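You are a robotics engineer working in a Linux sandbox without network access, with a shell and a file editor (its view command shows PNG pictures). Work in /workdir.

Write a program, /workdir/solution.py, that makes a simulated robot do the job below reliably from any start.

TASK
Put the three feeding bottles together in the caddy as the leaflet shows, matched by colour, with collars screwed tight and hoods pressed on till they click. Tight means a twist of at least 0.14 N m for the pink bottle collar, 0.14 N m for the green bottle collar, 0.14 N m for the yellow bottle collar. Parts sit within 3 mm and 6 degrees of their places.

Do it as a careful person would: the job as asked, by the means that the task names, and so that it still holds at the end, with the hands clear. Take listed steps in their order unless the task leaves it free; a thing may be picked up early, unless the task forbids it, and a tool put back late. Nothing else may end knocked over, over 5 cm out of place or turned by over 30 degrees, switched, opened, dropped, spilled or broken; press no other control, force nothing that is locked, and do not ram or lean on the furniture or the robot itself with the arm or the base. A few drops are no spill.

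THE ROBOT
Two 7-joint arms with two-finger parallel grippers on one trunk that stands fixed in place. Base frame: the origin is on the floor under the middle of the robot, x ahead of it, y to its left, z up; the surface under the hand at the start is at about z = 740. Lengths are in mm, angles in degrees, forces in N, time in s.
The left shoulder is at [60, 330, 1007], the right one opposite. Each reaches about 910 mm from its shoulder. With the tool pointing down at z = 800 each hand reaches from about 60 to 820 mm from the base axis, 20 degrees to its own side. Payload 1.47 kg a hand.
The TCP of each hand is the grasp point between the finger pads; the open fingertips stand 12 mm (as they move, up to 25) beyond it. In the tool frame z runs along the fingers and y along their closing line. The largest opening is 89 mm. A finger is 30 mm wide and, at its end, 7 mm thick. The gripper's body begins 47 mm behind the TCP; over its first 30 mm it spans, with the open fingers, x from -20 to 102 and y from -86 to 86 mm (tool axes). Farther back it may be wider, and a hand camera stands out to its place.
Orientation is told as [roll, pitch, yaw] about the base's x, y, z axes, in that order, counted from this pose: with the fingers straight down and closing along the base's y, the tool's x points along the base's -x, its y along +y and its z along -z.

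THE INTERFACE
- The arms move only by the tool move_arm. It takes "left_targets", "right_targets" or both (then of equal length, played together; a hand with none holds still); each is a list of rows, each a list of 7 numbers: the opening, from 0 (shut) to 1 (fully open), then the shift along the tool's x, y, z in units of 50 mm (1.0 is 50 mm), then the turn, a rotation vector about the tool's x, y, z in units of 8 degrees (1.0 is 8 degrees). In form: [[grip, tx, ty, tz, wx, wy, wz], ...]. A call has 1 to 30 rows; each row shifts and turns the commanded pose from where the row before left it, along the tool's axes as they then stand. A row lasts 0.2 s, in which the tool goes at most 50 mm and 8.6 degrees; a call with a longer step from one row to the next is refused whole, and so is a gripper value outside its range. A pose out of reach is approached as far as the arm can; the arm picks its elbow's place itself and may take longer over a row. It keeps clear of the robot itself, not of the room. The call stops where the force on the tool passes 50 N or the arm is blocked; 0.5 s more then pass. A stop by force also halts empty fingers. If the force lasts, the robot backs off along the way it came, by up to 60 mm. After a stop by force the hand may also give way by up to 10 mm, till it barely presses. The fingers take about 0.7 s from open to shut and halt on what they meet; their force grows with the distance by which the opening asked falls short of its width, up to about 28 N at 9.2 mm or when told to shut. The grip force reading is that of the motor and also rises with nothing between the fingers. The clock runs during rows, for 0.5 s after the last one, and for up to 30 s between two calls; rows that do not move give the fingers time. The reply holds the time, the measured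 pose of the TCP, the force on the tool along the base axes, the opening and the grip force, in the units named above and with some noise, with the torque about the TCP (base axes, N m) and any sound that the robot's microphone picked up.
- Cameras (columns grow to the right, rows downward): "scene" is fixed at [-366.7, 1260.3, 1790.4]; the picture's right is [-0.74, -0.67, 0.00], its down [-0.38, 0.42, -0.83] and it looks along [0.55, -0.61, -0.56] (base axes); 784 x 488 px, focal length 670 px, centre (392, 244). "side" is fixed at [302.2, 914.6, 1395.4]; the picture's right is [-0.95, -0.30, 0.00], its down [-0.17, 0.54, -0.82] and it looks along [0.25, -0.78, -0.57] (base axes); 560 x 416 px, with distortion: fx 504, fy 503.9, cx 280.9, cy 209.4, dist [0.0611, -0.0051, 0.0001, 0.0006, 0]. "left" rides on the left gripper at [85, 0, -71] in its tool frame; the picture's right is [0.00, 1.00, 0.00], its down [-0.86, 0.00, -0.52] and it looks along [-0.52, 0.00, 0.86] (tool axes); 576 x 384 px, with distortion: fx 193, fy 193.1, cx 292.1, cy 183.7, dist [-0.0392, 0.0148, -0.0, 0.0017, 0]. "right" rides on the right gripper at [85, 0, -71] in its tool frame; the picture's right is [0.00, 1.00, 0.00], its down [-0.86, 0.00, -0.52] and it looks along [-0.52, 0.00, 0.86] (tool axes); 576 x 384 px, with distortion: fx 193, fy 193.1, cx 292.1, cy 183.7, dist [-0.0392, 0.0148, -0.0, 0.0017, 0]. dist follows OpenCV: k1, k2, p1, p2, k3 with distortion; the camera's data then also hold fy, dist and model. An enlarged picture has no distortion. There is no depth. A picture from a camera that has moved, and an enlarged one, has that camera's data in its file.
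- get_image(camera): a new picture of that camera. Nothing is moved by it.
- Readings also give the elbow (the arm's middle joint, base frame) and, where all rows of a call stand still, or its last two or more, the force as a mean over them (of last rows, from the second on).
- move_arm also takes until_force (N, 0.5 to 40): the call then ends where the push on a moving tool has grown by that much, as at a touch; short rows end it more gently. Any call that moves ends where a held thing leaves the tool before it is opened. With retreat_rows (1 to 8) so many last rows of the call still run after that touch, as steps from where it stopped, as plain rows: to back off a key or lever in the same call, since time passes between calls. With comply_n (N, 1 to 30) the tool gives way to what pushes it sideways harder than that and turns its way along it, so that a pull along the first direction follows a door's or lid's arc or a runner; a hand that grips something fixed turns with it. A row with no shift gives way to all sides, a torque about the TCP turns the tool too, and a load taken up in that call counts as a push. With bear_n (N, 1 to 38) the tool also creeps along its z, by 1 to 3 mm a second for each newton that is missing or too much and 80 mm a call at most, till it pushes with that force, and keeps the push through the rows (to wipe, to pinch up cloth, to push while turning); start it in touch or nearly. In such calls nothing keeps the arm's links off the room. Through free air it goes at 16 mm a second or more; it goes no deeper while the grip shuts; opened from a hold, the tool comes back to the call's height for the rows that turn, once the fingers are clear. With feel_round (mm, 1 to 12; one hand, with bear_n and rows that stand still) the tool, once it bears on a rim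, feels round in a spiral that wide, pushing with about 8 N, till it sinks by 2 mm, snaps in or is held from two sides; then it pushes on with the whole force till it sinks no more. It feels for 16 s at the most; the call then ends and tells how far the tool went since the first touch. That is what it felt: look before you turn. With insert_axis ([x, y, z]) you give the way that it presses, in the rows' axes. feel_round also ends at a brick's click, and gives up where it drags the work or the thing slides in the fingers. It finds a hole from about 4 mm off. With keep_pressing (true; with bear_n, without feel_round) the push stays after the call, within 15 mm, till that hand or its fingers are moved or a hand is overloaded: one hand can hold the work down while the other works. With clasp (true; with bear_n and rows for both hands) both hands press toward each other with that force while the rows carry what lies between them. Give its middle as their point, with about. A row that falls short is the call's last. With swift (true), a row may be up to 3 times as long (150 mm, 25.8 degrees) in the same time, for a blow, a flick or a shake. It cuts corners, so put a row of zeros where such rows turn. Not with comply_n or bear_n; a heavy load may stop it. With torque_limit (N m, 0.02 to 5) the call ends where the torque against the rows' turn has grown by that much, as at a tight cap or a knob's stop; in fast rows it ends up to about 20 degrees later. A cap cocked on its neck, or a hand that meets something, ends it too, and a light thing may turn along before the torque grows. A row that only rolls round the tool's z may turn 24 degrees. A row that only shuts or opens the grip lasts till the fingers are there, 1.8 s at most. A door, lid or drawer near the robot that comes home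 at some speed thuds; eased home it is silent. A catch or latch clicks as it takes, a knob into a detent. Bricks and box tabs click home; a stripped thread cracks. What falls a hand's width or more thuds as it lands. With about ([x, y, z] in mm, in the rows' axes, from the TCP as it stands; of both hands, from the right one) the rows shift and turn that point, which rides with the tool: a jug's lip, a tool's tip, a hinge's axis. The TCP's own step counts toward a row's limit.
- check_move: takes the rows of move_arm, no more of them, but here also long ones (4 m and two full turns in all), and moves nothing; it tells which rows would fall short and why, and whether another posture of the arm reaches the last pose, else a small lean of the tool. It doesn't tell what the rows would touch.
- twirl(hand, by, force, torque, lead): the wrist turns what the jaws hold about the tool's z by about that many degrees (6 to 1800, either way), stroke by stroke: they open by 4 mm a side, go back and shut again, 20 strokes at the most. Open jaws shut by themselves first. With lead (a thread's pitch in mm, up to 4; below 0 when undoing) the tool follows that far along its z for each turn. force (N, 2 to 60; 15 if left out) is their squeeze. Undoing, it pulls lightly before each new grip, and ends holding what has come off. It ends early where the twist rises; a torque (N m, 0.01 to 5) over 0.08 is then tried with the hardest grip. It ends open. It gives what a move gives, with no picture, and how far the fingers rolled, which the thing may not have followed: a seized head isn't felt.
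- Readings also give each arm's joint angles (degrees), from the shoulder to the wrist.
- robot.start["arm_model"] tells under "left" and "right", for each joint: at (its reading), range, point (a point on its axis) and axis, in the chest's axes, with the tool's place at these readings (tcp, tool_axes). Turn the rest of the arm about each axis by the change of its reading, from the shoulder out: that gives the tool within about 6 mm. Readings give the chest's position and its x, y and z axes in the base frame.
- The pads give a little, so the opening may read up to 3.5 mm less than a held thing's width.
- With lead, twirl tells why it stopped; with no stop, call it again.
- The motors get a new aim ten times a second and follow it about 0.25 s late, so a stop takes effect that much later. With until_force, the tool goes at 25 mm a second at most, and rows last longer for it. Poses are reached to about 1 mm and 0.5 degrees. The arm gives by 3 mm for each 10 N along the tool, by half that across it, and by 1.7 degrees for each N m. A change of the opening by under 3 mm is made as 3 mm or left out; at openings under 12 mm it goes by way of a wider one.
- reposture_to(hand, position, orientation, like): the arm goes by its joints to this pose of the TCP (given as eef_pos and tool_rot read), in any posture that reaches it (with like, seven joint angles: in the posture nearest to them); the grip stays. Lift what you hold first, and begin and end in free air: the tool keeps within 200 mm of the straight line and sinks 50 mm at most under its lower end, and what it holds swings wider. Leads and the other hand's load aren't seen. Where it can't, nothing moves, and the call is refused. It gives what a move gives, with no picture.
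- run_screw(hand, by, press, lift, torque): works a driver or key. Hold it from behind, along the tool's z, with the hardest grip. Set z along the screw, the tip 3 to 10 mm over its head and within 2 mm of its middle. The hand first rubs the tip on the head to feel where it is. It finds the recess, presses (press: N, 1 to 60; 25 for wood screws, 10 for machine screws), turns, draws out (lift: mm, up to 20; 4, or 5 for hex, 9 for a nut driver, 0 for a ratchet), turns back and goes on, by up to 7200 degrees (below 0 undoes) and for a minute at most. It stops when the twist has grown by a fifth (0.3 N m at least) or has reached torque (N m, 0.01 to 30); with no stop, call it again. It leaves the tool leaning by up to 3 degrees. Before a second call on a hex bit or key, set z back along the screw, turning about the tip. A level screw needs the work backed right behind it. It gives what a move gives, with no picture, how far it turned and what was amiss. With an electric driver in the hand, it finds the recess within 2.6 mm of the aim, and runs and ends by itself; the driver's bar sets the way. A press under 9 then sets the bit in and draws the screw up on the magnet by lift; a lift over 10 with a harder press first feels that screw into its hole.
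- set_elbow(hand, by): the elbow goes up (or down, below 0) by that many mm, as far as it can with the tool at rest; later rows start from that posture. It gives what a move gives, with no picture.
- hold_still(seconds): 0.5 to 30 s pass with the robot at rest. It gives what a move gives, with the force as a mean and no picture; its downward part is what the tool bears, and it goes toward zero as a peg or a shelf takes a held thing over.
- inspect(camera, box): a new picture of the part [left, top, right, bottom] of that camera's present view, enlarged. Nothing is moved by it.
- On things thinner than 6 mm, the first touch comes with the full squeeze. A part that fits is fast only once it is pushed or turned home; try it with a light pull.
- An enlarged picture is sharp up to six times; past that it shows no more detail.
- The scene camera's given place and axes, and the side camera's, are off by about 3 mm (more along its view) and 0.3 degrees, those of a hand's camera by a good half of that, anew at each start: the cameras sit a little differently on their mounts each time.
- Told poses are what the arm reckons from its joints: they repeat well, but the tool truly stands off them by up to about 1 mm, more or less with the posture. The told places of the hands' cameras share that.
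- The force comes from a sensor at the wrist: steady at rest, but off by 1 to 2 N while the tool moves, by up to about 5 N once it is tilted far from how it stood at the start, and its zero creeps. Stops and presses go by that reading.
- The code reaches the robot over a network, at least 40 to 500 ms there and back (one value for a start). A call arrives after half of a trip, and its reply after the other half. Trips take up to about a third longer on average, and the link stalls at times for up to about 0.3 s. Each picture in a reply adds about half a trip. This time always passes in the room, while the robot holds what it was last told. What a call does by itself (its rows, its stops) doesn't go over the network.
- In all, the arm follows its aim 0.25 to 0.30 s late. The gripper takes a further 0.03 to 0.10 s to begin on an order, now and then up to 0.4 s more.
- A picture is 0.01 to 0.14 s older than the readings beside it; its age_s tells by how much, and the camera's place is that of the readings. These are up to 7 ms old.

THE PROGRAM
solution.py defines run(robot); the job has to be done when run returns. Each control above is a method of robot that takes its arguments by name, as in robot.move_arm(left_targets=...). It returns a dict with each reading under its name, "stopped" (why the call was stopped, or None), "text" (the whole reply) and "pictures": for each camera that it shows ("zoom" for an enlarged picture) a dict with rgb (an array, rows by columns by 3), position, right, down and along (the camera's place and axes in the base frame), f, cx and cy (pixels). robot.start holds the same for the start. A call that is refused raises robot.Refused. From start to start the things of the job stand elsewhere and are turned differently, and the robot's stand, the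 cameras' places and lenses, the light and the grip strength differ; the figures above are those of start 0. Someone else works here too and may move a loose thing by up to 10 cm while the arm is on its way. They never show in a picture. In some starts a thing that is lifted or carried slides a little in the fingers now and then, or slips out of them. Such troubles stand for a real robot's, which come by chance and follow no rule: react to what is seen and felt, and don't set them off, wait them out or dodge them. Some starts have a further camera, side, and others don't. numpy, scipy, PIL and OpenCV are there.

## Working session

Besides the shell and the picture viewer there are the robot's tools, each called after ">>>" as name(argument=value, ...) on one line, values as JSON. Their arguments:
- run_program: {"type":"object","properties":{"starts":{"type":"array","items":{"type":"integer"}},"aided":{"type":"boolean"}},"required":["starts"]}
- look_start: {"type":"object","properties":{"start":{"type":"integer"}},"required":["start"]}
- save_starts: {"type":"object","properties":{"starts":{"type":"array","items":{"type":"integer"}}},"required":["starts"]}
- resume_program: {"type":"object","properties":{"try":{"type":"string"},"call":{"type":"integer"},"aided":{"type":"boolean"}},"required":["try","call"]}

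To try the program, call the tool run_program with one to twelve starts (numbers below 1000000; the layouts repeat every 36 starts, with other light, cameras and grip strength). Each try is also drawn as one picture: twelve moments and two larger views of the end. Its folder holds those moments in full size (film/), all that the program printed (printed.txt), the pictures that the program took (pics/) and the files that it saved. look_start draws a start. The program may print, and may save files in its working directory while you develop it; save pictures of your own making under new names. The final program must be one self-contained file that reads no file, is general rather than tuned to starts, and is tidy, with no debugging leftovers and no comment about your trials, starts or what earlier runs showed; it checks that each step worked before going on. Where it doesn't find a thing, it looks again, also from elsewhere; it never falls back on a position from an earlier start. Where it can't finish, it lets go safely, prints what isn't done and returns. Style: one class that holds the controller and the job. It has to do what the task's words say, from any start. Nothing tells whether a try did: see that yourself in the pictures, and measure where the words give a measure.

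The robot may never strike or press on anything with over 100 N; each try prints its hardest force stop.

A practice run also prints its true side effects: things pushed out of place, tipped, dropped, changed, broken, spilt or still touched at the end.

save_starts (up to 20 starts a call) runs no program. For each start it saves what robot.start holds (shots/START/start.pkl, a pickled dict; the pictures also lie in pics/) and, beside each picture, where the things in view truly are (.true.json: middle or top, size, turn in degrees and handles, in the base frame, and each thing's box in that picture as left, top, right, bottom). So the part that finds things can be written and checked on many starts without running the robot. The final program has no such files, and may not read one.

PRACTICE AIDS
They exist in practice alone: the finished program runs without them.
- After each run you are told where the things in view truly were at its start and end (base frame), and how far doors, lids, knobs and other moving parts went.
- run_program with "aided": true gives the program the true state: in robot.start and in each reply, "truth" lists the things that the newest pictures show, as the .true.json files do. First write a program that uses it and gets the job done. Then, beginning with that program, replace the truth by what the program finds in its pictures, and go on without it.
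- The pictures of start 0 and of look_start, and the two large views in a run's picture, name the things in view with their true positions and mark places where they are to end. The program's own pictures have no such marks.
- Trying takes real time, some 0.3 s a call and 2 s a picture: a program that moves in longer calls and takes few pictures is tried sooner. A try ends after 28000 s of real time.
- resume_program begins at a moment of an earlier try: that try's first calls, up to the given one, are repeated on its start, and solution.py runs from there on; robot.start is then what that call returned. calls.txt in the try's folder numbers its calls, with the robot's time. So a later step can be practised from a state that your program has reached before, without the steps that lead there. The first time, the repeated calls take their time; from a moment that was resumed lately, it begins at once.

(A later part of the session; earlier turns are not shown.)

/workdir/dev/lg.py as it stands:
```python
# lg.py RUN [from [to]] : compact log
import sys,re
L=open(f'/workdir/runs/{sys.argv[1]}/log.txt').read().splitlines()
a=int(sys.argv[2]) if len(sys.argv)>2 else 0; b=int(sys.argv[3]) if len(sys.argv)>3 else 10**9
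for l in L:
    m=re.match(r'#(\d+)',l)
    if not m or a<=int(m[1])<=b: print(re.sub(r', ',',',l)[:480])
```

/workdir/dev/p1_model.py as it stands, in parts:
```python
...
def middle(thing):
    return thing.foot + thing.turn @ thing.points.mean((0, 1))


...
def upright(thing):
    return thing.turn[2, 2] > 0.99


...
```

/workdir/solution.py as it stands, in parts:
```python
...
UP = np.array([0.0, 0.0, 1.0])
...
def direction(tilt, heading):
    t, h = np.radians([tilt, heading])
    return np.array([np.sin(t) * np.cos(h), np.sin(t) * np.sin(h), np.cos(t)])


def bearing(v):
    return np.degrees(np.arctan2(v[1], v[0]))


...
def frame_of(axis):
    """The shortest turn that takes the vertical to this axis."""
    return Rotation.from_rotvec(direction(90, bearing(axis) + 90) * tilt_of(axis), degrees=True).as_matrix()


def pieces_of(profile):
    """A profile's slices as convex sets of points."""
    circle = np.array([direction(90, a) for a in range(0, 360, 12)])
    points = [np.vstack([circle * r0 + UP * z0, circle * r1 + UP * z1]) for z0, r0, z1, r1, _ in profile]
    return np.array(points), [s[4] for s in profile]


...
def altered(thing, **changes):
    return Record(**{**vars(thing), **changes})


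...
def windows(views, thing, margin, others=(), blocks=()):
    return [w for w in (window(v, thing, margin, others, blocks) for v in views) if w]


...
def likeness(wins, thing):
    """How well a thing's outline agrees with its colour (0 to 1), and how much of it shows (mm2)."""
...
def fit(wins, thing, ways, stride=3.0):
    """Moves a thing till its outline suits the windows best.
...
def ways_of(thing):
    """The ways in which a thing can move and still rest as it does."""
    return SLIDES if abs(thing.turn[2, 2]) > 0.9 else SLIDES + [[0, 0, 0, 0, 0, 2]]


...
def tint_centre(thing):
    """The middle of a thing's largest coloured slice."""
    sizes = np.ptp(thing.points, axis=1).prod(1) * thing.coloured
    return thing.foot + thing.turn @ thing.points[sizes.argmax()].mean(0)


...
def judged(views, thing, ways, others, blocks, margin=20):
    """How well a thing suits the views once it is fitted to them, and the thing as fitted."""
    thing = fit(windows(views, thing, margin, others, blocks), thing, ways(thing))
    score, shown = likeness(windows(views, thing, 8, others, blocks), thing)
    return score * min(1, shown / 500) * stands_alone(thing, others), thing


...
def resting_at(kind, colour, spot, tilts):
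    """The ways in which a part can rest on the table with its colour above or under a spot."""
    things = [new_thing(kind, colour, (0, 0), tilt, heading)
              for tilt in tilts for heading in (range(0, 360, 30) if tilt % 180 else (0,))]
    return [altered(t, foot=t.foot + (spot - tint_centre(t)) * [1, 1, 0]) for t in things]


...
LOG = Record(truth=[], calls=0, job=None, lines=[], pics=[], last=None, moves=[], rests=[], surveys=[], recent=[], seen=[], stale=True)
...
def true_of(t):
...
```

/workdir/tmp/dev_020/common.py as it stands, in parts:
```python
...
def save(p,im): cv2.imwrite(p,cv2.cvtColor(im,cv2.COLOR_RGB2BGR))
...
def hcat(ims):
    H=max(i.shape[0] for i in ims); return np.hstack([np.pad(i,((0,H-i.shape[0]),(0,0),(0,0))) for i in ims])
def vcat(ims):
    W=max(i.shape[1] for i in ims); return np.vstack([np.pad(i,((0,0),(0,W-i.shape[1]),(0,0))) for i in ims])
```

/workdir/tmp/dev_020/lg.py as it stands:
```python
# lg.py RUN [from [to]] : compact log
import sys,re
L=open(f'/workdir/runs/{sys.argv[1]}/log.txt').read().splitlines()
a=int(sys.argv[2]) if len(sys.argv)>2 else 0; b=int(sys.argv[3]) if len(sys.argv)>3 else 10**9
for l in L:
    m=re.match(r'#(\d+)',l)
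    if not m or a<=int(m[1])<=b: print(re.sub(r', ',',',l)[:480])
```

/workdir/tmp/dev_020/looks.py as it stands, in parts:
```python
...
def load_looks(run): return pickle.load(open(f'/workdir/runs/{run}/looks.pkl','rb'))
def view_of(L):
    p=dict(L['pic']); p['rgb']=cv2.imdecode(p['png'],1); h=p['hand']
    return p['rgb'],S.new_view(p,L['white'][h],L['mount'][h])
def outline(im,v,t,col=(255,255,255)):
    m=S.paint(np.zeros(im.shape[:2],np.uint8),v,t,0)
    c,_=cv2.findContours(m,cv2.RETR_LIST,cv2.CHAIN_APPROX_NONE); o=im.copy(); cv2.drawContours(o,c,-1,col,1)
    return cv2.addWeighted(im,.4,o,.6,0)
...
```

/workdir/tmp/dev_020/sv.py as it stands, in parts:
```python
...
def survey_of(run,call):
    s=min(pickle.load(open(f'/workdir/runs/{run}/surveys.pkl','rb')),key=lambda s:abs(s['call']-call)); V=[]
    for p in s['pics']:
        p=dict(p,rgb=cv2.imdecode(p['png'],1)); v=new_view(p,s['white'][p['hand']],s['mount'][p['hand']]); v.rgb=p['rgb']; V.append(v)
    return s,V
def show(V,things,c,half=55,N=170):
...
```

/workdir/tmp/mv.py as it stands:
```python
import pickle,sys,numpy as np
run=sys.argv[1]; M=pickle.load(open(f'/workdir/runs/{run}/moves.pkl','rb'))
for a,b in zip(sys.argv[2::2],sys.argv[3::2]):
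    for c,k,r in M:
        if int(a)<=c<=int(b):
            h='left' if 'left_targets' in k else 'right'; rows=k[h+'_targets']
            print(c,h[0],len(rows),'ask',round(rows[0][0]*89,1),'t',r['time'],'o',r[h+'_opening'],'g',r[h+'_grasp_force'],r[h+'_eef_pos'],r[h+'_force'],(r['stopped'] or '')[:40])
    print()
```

View /workdir/tmp/m.png

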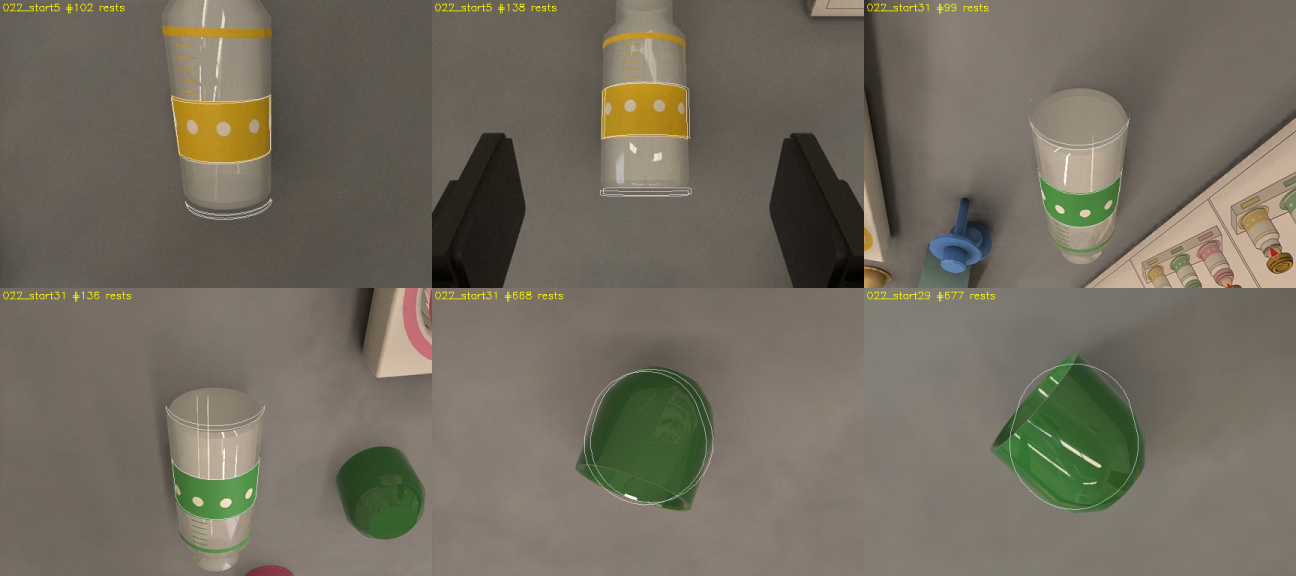

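```bash
cd /workdir && python dev/lg.py 022_start24 869 894 | cut -c1-170 | grep -v PRINT; python tmp/mv.py 022_start24 880 893 | cut -c1-130; cat > tmp/b.py <<'E'
import sys; sys.path.insert(0,'/workdir/dev')
from looks import *
from solution import *
L=[l for l in load_looks('022_start5') if l['call']==102][0]; im,v=view_of(L); t=L['thing']
for g in resting_at('bottle',t.colour,tint_centre(t),[90]):
    s,f=judged([v],g,ways_of,[],[]); print(int(bearing(g.turn[:,2])),round(s,2),int(bearing(f.turn[:,2])),end=' | ')
    if abs(bearing(g.turn[:,2])-120)<2: keep=f
print()
save('/workdir/tmp/m.png',hcat([outline(im,v,keep),np.dstack([(v.maps[t.colour]*255).astype(np.uint8)]*3)]))
E
python tmp/b.py; ls runs/022_start24/film
```

```text
#869 PLAN bottle yellow -> yellow right -46 60.02 [554.7,163.6,767.0] 89 [-18.7,39.8,115.2] [5.6,45.7,-97.0] t 1504.10
#871   rests bottle 89 -64 0.81 [(0.05,0,0),(0.81,90,-65)] (array([ 14.51,-33.47,  1.  ]),90)
#871   pick bottle yellow [553.6,162.3,767.0] d 1.47 0.81 1907 ERR [14.6,-33.3,1.0] 90
#875   pick bottle yellow [553.4,161.8,767.0] d 0.58 0.81 3889 ERR [14.4,-33.9,1.0] 90
#876 width 52.50 27.80 [-0.3,-0.7,0.3]
#880   held bottle d [0.3,2.2,-1.6] tilt 1.84 0.77 0.78 1984 o 52.50 ERR [0.3,-0.8,36.7] 179
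#880   place ring yellow [483.0,-152.1,770.0] d 2.32 0.45 1047 ERR [3.0,0.8,0.0] 0
#885   held bottle d [0.1,1.7,-27.3] tilt 174.39 0.06 0.86 1972 o 52.00 ERR [0.2,-0.3,8.2] 179
#886    >> ['stops so far: 1,the hardest at 65 N','stopped in row 15 (right hand): the force on the tool passed its limit at 65 N (the readings are from after the stop);
#887    >> ['stops so far: 1,the hardest at 65 N']
#888    >> ['stops so far: 1,the hardest at 65 N']
#889    >> ['stops so far: 1,the hardest at 65 N']
#890    >> ['stops so far: 2,the hardest at 65 N','stopped in row 4 (right hand): the force on the tool passed its limit at 50 N (the readings are from after the stop); 
#891    >> ['stops so far: 2,the hardest at 65 N']
#892    >> ['stops so far: 2,the hardest at 65 N']
#893    >> ['stops so far: 3,the hardest at 122 N','stopped in row 4 (right hand): the force on the tool passed its limit at 122 N (the readings are from after the stop)
#894    >> ['stops so far: 3,the hardest at 122 N']
881 r 3 ask 0.0 t 1558.9 o 52.5 g 27.6 [482.0, -157.5, 1035.9] [1.1, 0.6, -0.1] 
882 r 5 ask 0.0 t 1561.1 o 52.0 g 27.2 [483.7, -157.7, 892.3] [-4.7, 1.4, 24.2] 
883 r 2 ask 0.0 t 1562.1 o 52.5 g 27.5 [484.0, -158.8, 886.9] [-3.9, 0.8, 30.0] 
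884 r 2 ask 0.0 t 1563.2 o 52.0 g 27.6 [483.6, -159.6, 882.5] [-3.9, 1.4, 28.5] 
886 r 25 ask 0.0 t 1567.0 o 52.5 g 27.2 [487.1, -148.4, 890.7] [-0.1, -0.3, 2.9] stopped in row 15 (right hand): the forc
887 r 3 ask 0.0 t 1568.2 o 52.5 g 27.5 [487.3, -149.2, 985.4] [0.0, 0.3, -0.9] 
888 r 30 ask 0.0 t 1574.9 o 52.5 g 27.0 [568.9, 27.9, 1014.6] [0.8, 1.1, -0.2] 
889 r 10 ask 0.0 t 1577.5 o 52.5 g 27.7 [593.9, 79.9, 980.3] [1.5, 0.4, -0.3] 
890 r 4 ask 0.0 t 1579.2 o 52.0 g 27.0 [598.7, 80.0, 847.5] [0.8, -0.6, 2.9] stopped in row 4 (right hand): the force
891 r 3 ask 0.0 t 1580.4 o 52.0 g 26.4 [598.3, 80.5, 977.8] [1.4, 0.5, -0.7] 
892 r 2 ask 0.0 t 1581.5 o 52.0 g 26.9 [593.0, 79.9, 981.4] [1.4, 0.5, -0.2] 
893 r 4 ask 0.0 t 1583.0 o 52.0 g 26.4 [592.1, 80.9, 849.6] [1.3, 0.5, 1.5] stopped in row 4 (right hand): the force

0 0.83 -52 | 29 0.79 126 | 60 0.79 127 | 90 0.79 127 | 120 0.79 127 | 149 0.79 127 | 180 0.79 127 | -149 0.47 -163 | -120 0.83 -52 | -90 0.83 -52 | -59 0.83 -52 | -30 0.83 -52 | 
00_0s.png
01_39s.png
02_97s.png
03_177s.png
04_248s.png
05_368s.png
06_533s.png
07_740s.png
08_1010s.png
09_1180s.png
10_1407s.png
11_1605s.png
```

View /workdir/tmp/m.png

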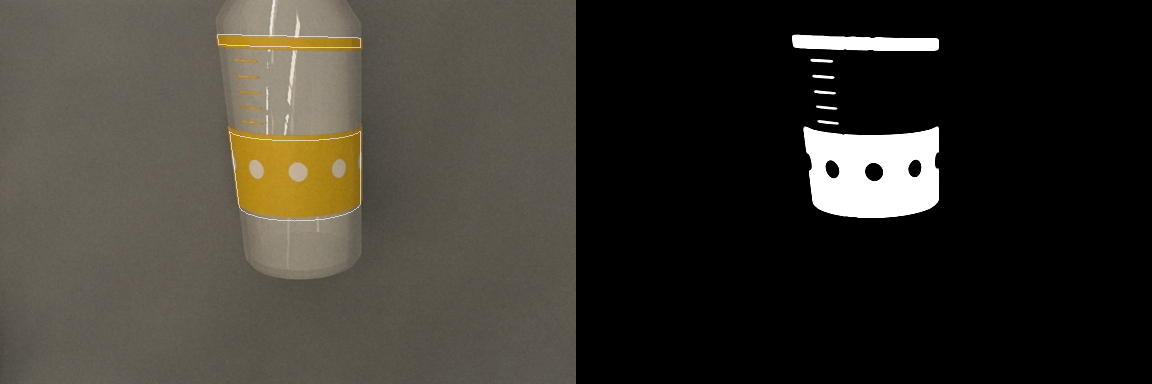

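```bash
cd /workdir && cat > tmp/cal.py <<'E'
import sys; sys.path.insert(0,'/workdir/dev')
from looks import *
from solution import *
import glob
kind=sys.argv[1]; H={'bottle':121,'hood':50}[kind]
cases=[]
for run in sorted(glob.glob('/workdir/runs/022_*'))+['/workdir/runs/020_start27']:
    run=run.split('/')[-1]
    for L in load_looks(run):
        t=L['thing']
        if t.kind!=kind or L['tag'] not in('rests','review'): continue
        LOG.truth=L['truth']; e,tl=true_of(t)
        if e is None or np.linalg.norm(e)>45: continue
        im,v=view_of(L); c=t.foot+t.turn[:,2]*H/2-e
        if run=='022_start24' and L['call']>700: continue
        if kind=='bottle':
            if tl<80: 
                if len([1 for q in cases if q[3]==0])>5: continue
                ax=UP
            else: ax=t.turn[:,2]*(-1 if np.linalg.norm(e)>20 else 1)
        else:
            if tl==0:
                if len([1 for q in cases if q[3]==0])>7: continue
                ax=UP
            elif tl==180: ax=-UP
            else:
                gs=[altered(t,turn=frame_of(direction(tl,h)),foot=c-direction(tl,h)*H/2) for h in range(0,360,10)]
                w=windows([v],gs[0],30); ax=max(gs,key=lambda g:likeness(w,g)[0]).turn[:,2]
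        cases.append((v,altered(t,turn=frame_of(ax),foot=c-ax*H/2),run+str(L['call']),tl))
print(len(cases),[c[3] for c in cases])
def prof(p):
    if kind=='bottle':
        a,b,c,d,r=p; return [(0,27,a,27,0),(a,r,b,r,1),(b,27,c,27,0),(c,r,d,r,1),(d,27,104,18.5,0),(104,18.5,121,18.5,0)]
    r0,z1,r1,z2,r2,r3=p; return [(0,r0,z1,r1,1),(z1,r1,z2,r2,1),(z2,r2,50,r3,1)]
p=np.array([26,57,87,90,27.] if kind=='bottle' else [25.8,32,25.8,42,22.5,15])
T=[c[1] for c in cases]
for it in range(3):
    pts=pieces_of(prof(p))[0]; T=[altered(t,points=pts) for t in T]
    T=[fit(windows([c[0]],t,10),t,ways_of(t),1.5) for c,t in zip(cases,T)]
    W=[windows([c[0]],t,10) for c,t in zip(cases,T)]
    def f(q):
        pts=pieces_of(prof(q))[0]; return -np.mean([likeness(w,altered(t,points=pts))[0] for w,t in zip(W,T)])
    r=minimize(f,p,method='Nelder-Mead',options=dict(initial_simplex=p+np.vstack([0*p,np.eye(len(p))*1.5]),xatol=.1,fatol=1e-4,maxfev=250)); print(round(f(p),3),r.x,round(r.fun,3)); p=r.x
pts=pieces_of(prof(p))[0]
for c,t,w in zip(cases,T,W): print(c[2],c[3],round(likeness(w,altered(t,points=pts))[0],2),'along',round((t.foot-c[1].foot)@t.turn[:,2],1),(t.foot-c[1].foot).round(1)[:2],end=' | ')
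E
python tmp/cal.py bottle > tmp/c1.txt & python tmp/cal.py hood > tmp/c2.txt; wait; cat tmp/c1.txt; echo; cat tmp/c2.txt
```

```text
23 [0, 0, 0, 0, 0, 0, 90, 90, 90, 90, 90, 90, 90, 90, 90, 90, 90, 90, 90, 90, 90, 90, 90]
-0.792 [26.56 58.13 85.28 89.42 27.  ] -0.861
-0.868 [26.61 58.14 85.22 89.33 27.04] -0.868
-0.868 [26.61 58.14 85.22 89.33 27.04] -0.868
022_start1228 0 0.79 along 0.0 [-0.1 -0.3] | 022_start1247 0 0.8 along 0.0 [0.2 0.5] | 022_start1265 0 0.78 along 0.0 [-0.  -0.3] | 022_start1627 0 0.78 along 0.0 [ 0.6 -0.3] | 022_start1647 0 0.79 along 0.0 [0.2 0.5] | 022_start1668 0 0.81 along 0.0 [-0.1 -0.1] | 022_start24101 90 0.87 along -0.5 [ 0.4 -0.3] | 022_start3199 90 0.87 along 0.7 [-0.8 -1.2] | 022_start31136 90 0.88 along 1.5 [-1.   1.5] | 022_start5102 90 0.88 along 1.3 [-1.3  0.6] | 022_start5138 90 0.89 along 1.8 [1.8 0.3] | 022_start5229 90 0.9 along 1.9 [1.8 1.1] | 022_start5314 90 0.9 along 1.3 [ 1.4 -1. ] | 022_start5400 90 0.9 along 1.1 [ 1.1 -0.7] | 022_start5485 90 0.9 along 0.8 [ 0.9 -2.2] | 022_start5571 90 0.9 along 1.4 [ 1.5 -1.1] | 022_start5657 90 0.9 along 1.3 [ 1.4 -0.4] | 022_start5744 90 0.9 along 1.9 [ 2.  -1.3] | 022_start5831 90 0.9 along 1.5 [ 1.6 -0.9] | 022_start5872 90 0.9 along 1.1 [ 1.3 -2.1] | 022_start5959 90 0.9 along 1.2 [ 1.2 -0.8] | 022_start51047 90 0.9 along 1.3 [ 1.4 -2.4] | 022_start51087 90 0.9 along 1.6 [1.5 1.2] | 
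12 [0, 0, 0, 0, 90, 0, 0, 0, 0, 119, 119, 90]
-0.878 [24.5  30.54 25.41 44.39 20.25 13.64] -0.911
-0.913 [24.47 30.52 25.42 43.89 20.56 13.55] -0.913
-0.914 [24.47 30.54 25.41 43.58 20.61 13.63] -0.914
022_start24582 0 0.9 along 0.0 [-1.5  1.1] | 022_start24624 0 0.91 along 0.0 [1.1 0.1] | 022_start24658 0 0.89 along 0.0 [-1.2  1.1] | 022_start29536 0 0.89 along 0.0 [-0.9 -0.3] | 022_start29677 90 0.94 along 0.5 [-1.3  0.4] | 022_start29715 0 0.87 along 0.0 [-0.9 -0.7] | 022_start31571 0 0.9 along 0.0 [-0.7 -0.1] | 022_start31603 0 0.96 along 0.0 [-1.2 -0.5] | 022_start31634 0 0.87 along 0.0 [-1.6 -0.8] | 022_start31668 119 0.95 along -0.7 [-1.  -0.4] | 022_start31838 119 0.94 along -0.1 [-0.4  0.9] | 020_start27817 90 0.95 along -1.5 [1.9 0.5] | 
```

```bash
cd /workdir && python dev/lg.py 022_start31 835 843 | cut -c1-220; python tmp/mv.py 022_start31 837 843 | cut -c1-120; python - <<'E'
import sys; sys.path.insert(0,'/workdir/dev')
from sv import *
s,V=survey_of('022_start31',835); t=[t for t in s['things'] if t.kind=='hood' and not t.slot][0]
a=show(V,[t],middle(t),half=190,N=280)
s,V=survey_of('022_start12',327); t=[t for t in s['things'] if t.kind=='teat' and not t.slot and not upright(t)][0]
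b=show(V,[t],middle(t),half=190,N=280)
save('/workdir/tmp/m.png',vcat([a[:,280*2:280*6],b[:,-280*4:]]))
E
```

```text
#835    now [4.1,-52.0,-30.8,146.1,-16.4,53.2,-15.4] [379.8,-499.7,1069.9,29.9,-0.2,-0.2]
#835 rack 0.69 [698.0,-120.0,0.0] 0
#835 leaf 0.42 [948.0,10.0,0.0] -4
#835 SURVEY t 1270.00 1 of 1
#835       hood green [845.0,72.0,777.0] tilt 121 to -145 ([(0.77,0),(0.78,89),(0.73,180)],0.82,121) ERR [0.1,0.7,-2.1] 119
#835   survey hood pink [589.7,199.6,868.0] d 0.67 0.93 19629 ERR [-1.3,-0.4,0.0] 0
#835   survey collar green [597.0,104.5,855.0] d 1.99 0.88 5814 ERR [-1.0,-0.5,0.0] 0
#835   survey hood yellow [602.6,9.9,868.0] d 1.34 0.92 20361 ERR [-1.4,-0.1,0.0] 0
#836 PLAN hood green -> ([561.0,-170.0,766.0],90) right -73 153.88 [844.6,71.8,777.1] 121 [40.1,27.8,34.7] [16.2,5.2,17.7] t 1270.00
#838   rests hood 121 -145 0.90 [(0.84,0,0),(0.88,89,-146),(0.83,180,45)] (array([ 1.66, 1.09,-0.2 ]),119)
#838   pick hood green [845.3,70.2,777.1] d 0.33 0.90 2973 ERR [0.0,0.3,-2.1] 119
#841    >> ['the right wrist leant on something,up to 56 N','hardest press of base,trunk or arm so far: 55 N','stops so far: 1','stopped in row 5 (right hand): the ar
#841 PRINT Setback: the right arm has been stopped (stopped in row 5 (right hand): the arm was blocked (hand on something outside); the commanded pose is now the measured one)
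#842    >> ['the right wrist leant on something,up to 6 N','hardest press of base,trunk or arm so far: 55 N','stops so far: 1']
#843    >> ['hardest press of base,trunk or arm so far: 55 N','stops so far: 1']
837 r 18 ask 70.0 t 1277.2 o 70.0 g 0.0 [816.8, 55.3, 973.1] [-0.3, -1.0, 0.4] 
840 r 5 ask 70.0 t 1279.5 o 70.0 g 0.2 [818.1, 52.4, 834.1] [-0.4, -0.7, 0.0] 
841 r 8 ask 70.0 t 1281.5 o 70.0 g 0.1 [828.9, 58.2, 847.0] [-0.1, -0.7, 0.2] stopped in row 5 (right hand): the arm w
842 r 3 ask 70.0 t 1283.5 o 70.0 g 0.1 [829.2, 57.5, 966.7] [0.0, -0.7, 0.6] 
843 r 1 ask 89.0 t 1285.6 o 88.8 g 0.1 [829.2, 57.6, 973.7] [-0.2, -0.7, 0.5] 
```

View /workdir/tmp/m.png

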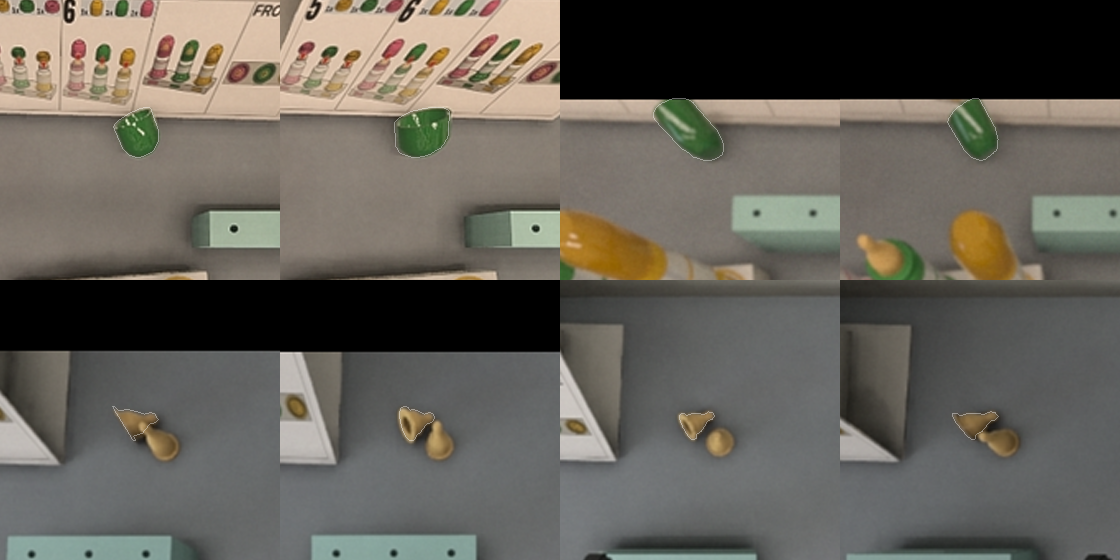

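```bash
cd /workdir && wc -l dev/*.py && cat dev/p1_model.py
```

```text
    62 dev/base.py
    14 dev/brief.py
     7 dev/build.py
    37 dev/common.py
   130 dev/debug.py
    36 dev/e1.py
    44 dev/e2.py
    34 dev/e3.py
    25 dev/e4.py
    28 dev/exp.py
    10 dev/kin.py
     7 dev/lg.py
    25 dev/looks.py
    12 dev/mont.py
   119 dev/p1_model.py
   351 dev/p2_vision.py
   910 dev/p3_job.py
    36 dev/plans.py
    18 dev/resurvey.py
    28 dev/sabotage.py
    26 dev/show.py
    27 dev/sv.py
    49 dev/v.py
  2035 total
"""Puts three feeding bottles together in their caddy, in the leaflet's order.

Lengths are in mm, angles in degrees, forces in N. Every part is a solid of revolution; it is
found by fitting its outline to the colours in the hand cameras' pictures.
"""
import collections
import contextlib
import functools
import itertools
from types import SimpleNamespace as Record

import cv2
import numpy as np
from scipy.optimize import minimize
from scipy.spatial import ConvexHull
from scipy.spatial.distance import cdist
from scipy.spatial.transform import Rotation

UP = np.array([0.0, 0.0, 1.0])
TABLE = 740.0
COLOURS = ("pink", "green", "yellow")
STEPS = ("bottle", "tube", "teat", "collar", "hood")
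PART_COLOURS = {"tube": "blue", "teat": "yellow"}  # the other parts have their bottle's colour

# Slices from the foot up: (height, radius, height, radius, whether it has the part's colour).
# A "ring" is the coloured mark round a hole of the caddy.
PROFILES = {
    "ring": [(0, 36, 0, 36, 1), (0.2, 31, 0.2, 31, 0)],
    "bottle": [(0, 27, 26, 27, 0), (26, 27, 57, 27, 1), (57, 27, 87, 27, 0), (87, 27, 90, 27, 1),
               (90, 27, 104, 18.5, 0), (104, 18.5, 121, 18.5, 0)],
    "tube": [(0, 4, 45, 4, 1), (45, 14.5, 50, 14.5, 1), (50, 19, 52.5, 19, 1), (52.5, 9, 66, 9, 1)],
    "teat": [(0, 19, 3, 19, 1), (3, 14.5, 15, 13.5, 1), (15, 13.5, 22, 10, 1), (22, 10, 30, 5.5, 1),
             (30, 5.5, 37, 6, 1), (37, 6, 42, 3.5, 1)],
    "collar": [(0, 25.4, 12.4, 25.4, 1), (12.4, 22.7, 20, 22.7, 1), (18.5, 14, 18.5, 14, 0)],
    "hood": [(0, 25.8, 32, 25.8, 1), (32, 25.8, 42, 22.5, 1), (42, 22.5, 50, 15, 1)],
}
# How far from upright a part's axis can come to rest on the table.
RESTS = {"bottle": (0, 90), "tube": (0, 73, 128, 180), "teat": (0, 109),
         "collar": (0, 90, 180), "hood": (0, 90, 180)}
CADDY_TOP, HOLE_PITCH = TABLE + 30, 95.0
RACK_TOP = TABLE + 52
CELL = 2
PLAN = np.stack(np.meshgrid(np.arange(200.0, 1200, CELL), np.arange(-700.0, 700, CELL), [0.0], indexing="ij"), -1)[:, :, 0]

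# Colour classes: hue from, hue to, and the saturations between which a pixel begins to count.
HUES = {"pink": (318, 368, 0.15, 0.29), "green": (90, 142, 0.13, 0.25), "yellow": (27, 58, 0.24, 0.38),
        "blue": (198, 240, 0.22, 0.40), "mint": (138, 178, 0.07, 0.15)}


def unit(v):
    return v / max(np.linalg.norm(v), 1e-9)


def direction(tilt, heading):
    t, h = np.radians([tilt, heading])
    return np.array([np.sin(t) * np.cos(h), np.sin(t) * np.sin(h), np.cos(t)])


def bearing(v):
    return np.degrees(np.arctan2(v[1], v[0]))


def tilt_of(axis):
    return np.degrees(np.arccos(np.clip(axis[2], -1, 1)))


def frame_of(axis):
    """The shortest turn that takes the vertical to this axis."""
    return Rotation.from_rotvec(direction(90, bearing(axis) + 90) * tilt_of(axis), degrees=True).as_matrix()


def pieces_of(profile):
    """A profile's slices as convex sets of points."""
    circle = np.array([direction(90, a) for a in range(0, 360, 12)])
    points = [np.vstack([circle * r0 + UP * z0, circle * r1 + UP * z1]) for z0, r0, z1, r1, _ in profile]
    return np.array(points), [s[4] for s in profile]


def new_thing(kind, colour, xy, tilt=0.0, heading=0.0):
    """A thing at rest; slot is the colour of the hole it has been put in."""
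    t = np.radians(tilt)
    lowest = min(z * np.cos(t) - r * np.sin(t) for s in PROFILES[kind] for z, r in (s[:2], s[2:4]))
    z = CADDY_TOP if kind == "ring" else TABLE - lowest
    points, coloured = PIECES[kind]
    return Record(kind=kind, colour=colour, foot=np.array([xy[0], xy[1], z]), turn=frame_of(direction(tilt, heading)),
                  points=points, coloured=coloured, slot=None, reviewed=False)


def altered(thing, **changes):
    return Record(**{**vars(thing), **changes})


def middle(thing):
    return thing.foot + thing.turn @ thing.points.mean((0, 1))


def points_of(thing):
    return thing.points.reshape(-1, 3) @ thing.turn.T + thing.foot


def upright(thing):
    return thing.turn[2, 2] > 0.99


def apart(a, b):
    return np.linalg.norm((middle(a) - middle(b))[:2])


def block(xy, heading, corners):
    """A convex obstacle from its corners in its own axes."""
    corners = Rotation.from_euler("z", heading, degrees=True).apply(corners) + [xy[0], xy[1], 0]
    return Record(corners=corners, planes=np.unique(ConvexHull(corners).equations.round(6), axis=0))


def box_corners(length, width, top):
    return list(itertools.product((-length / 2, length / 2), (-width / 2, width / 2), (TABLE - 30, top)))


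PIECES = {kind: pieces_of(profile) for kind, profile in PROFILES.items()}
```

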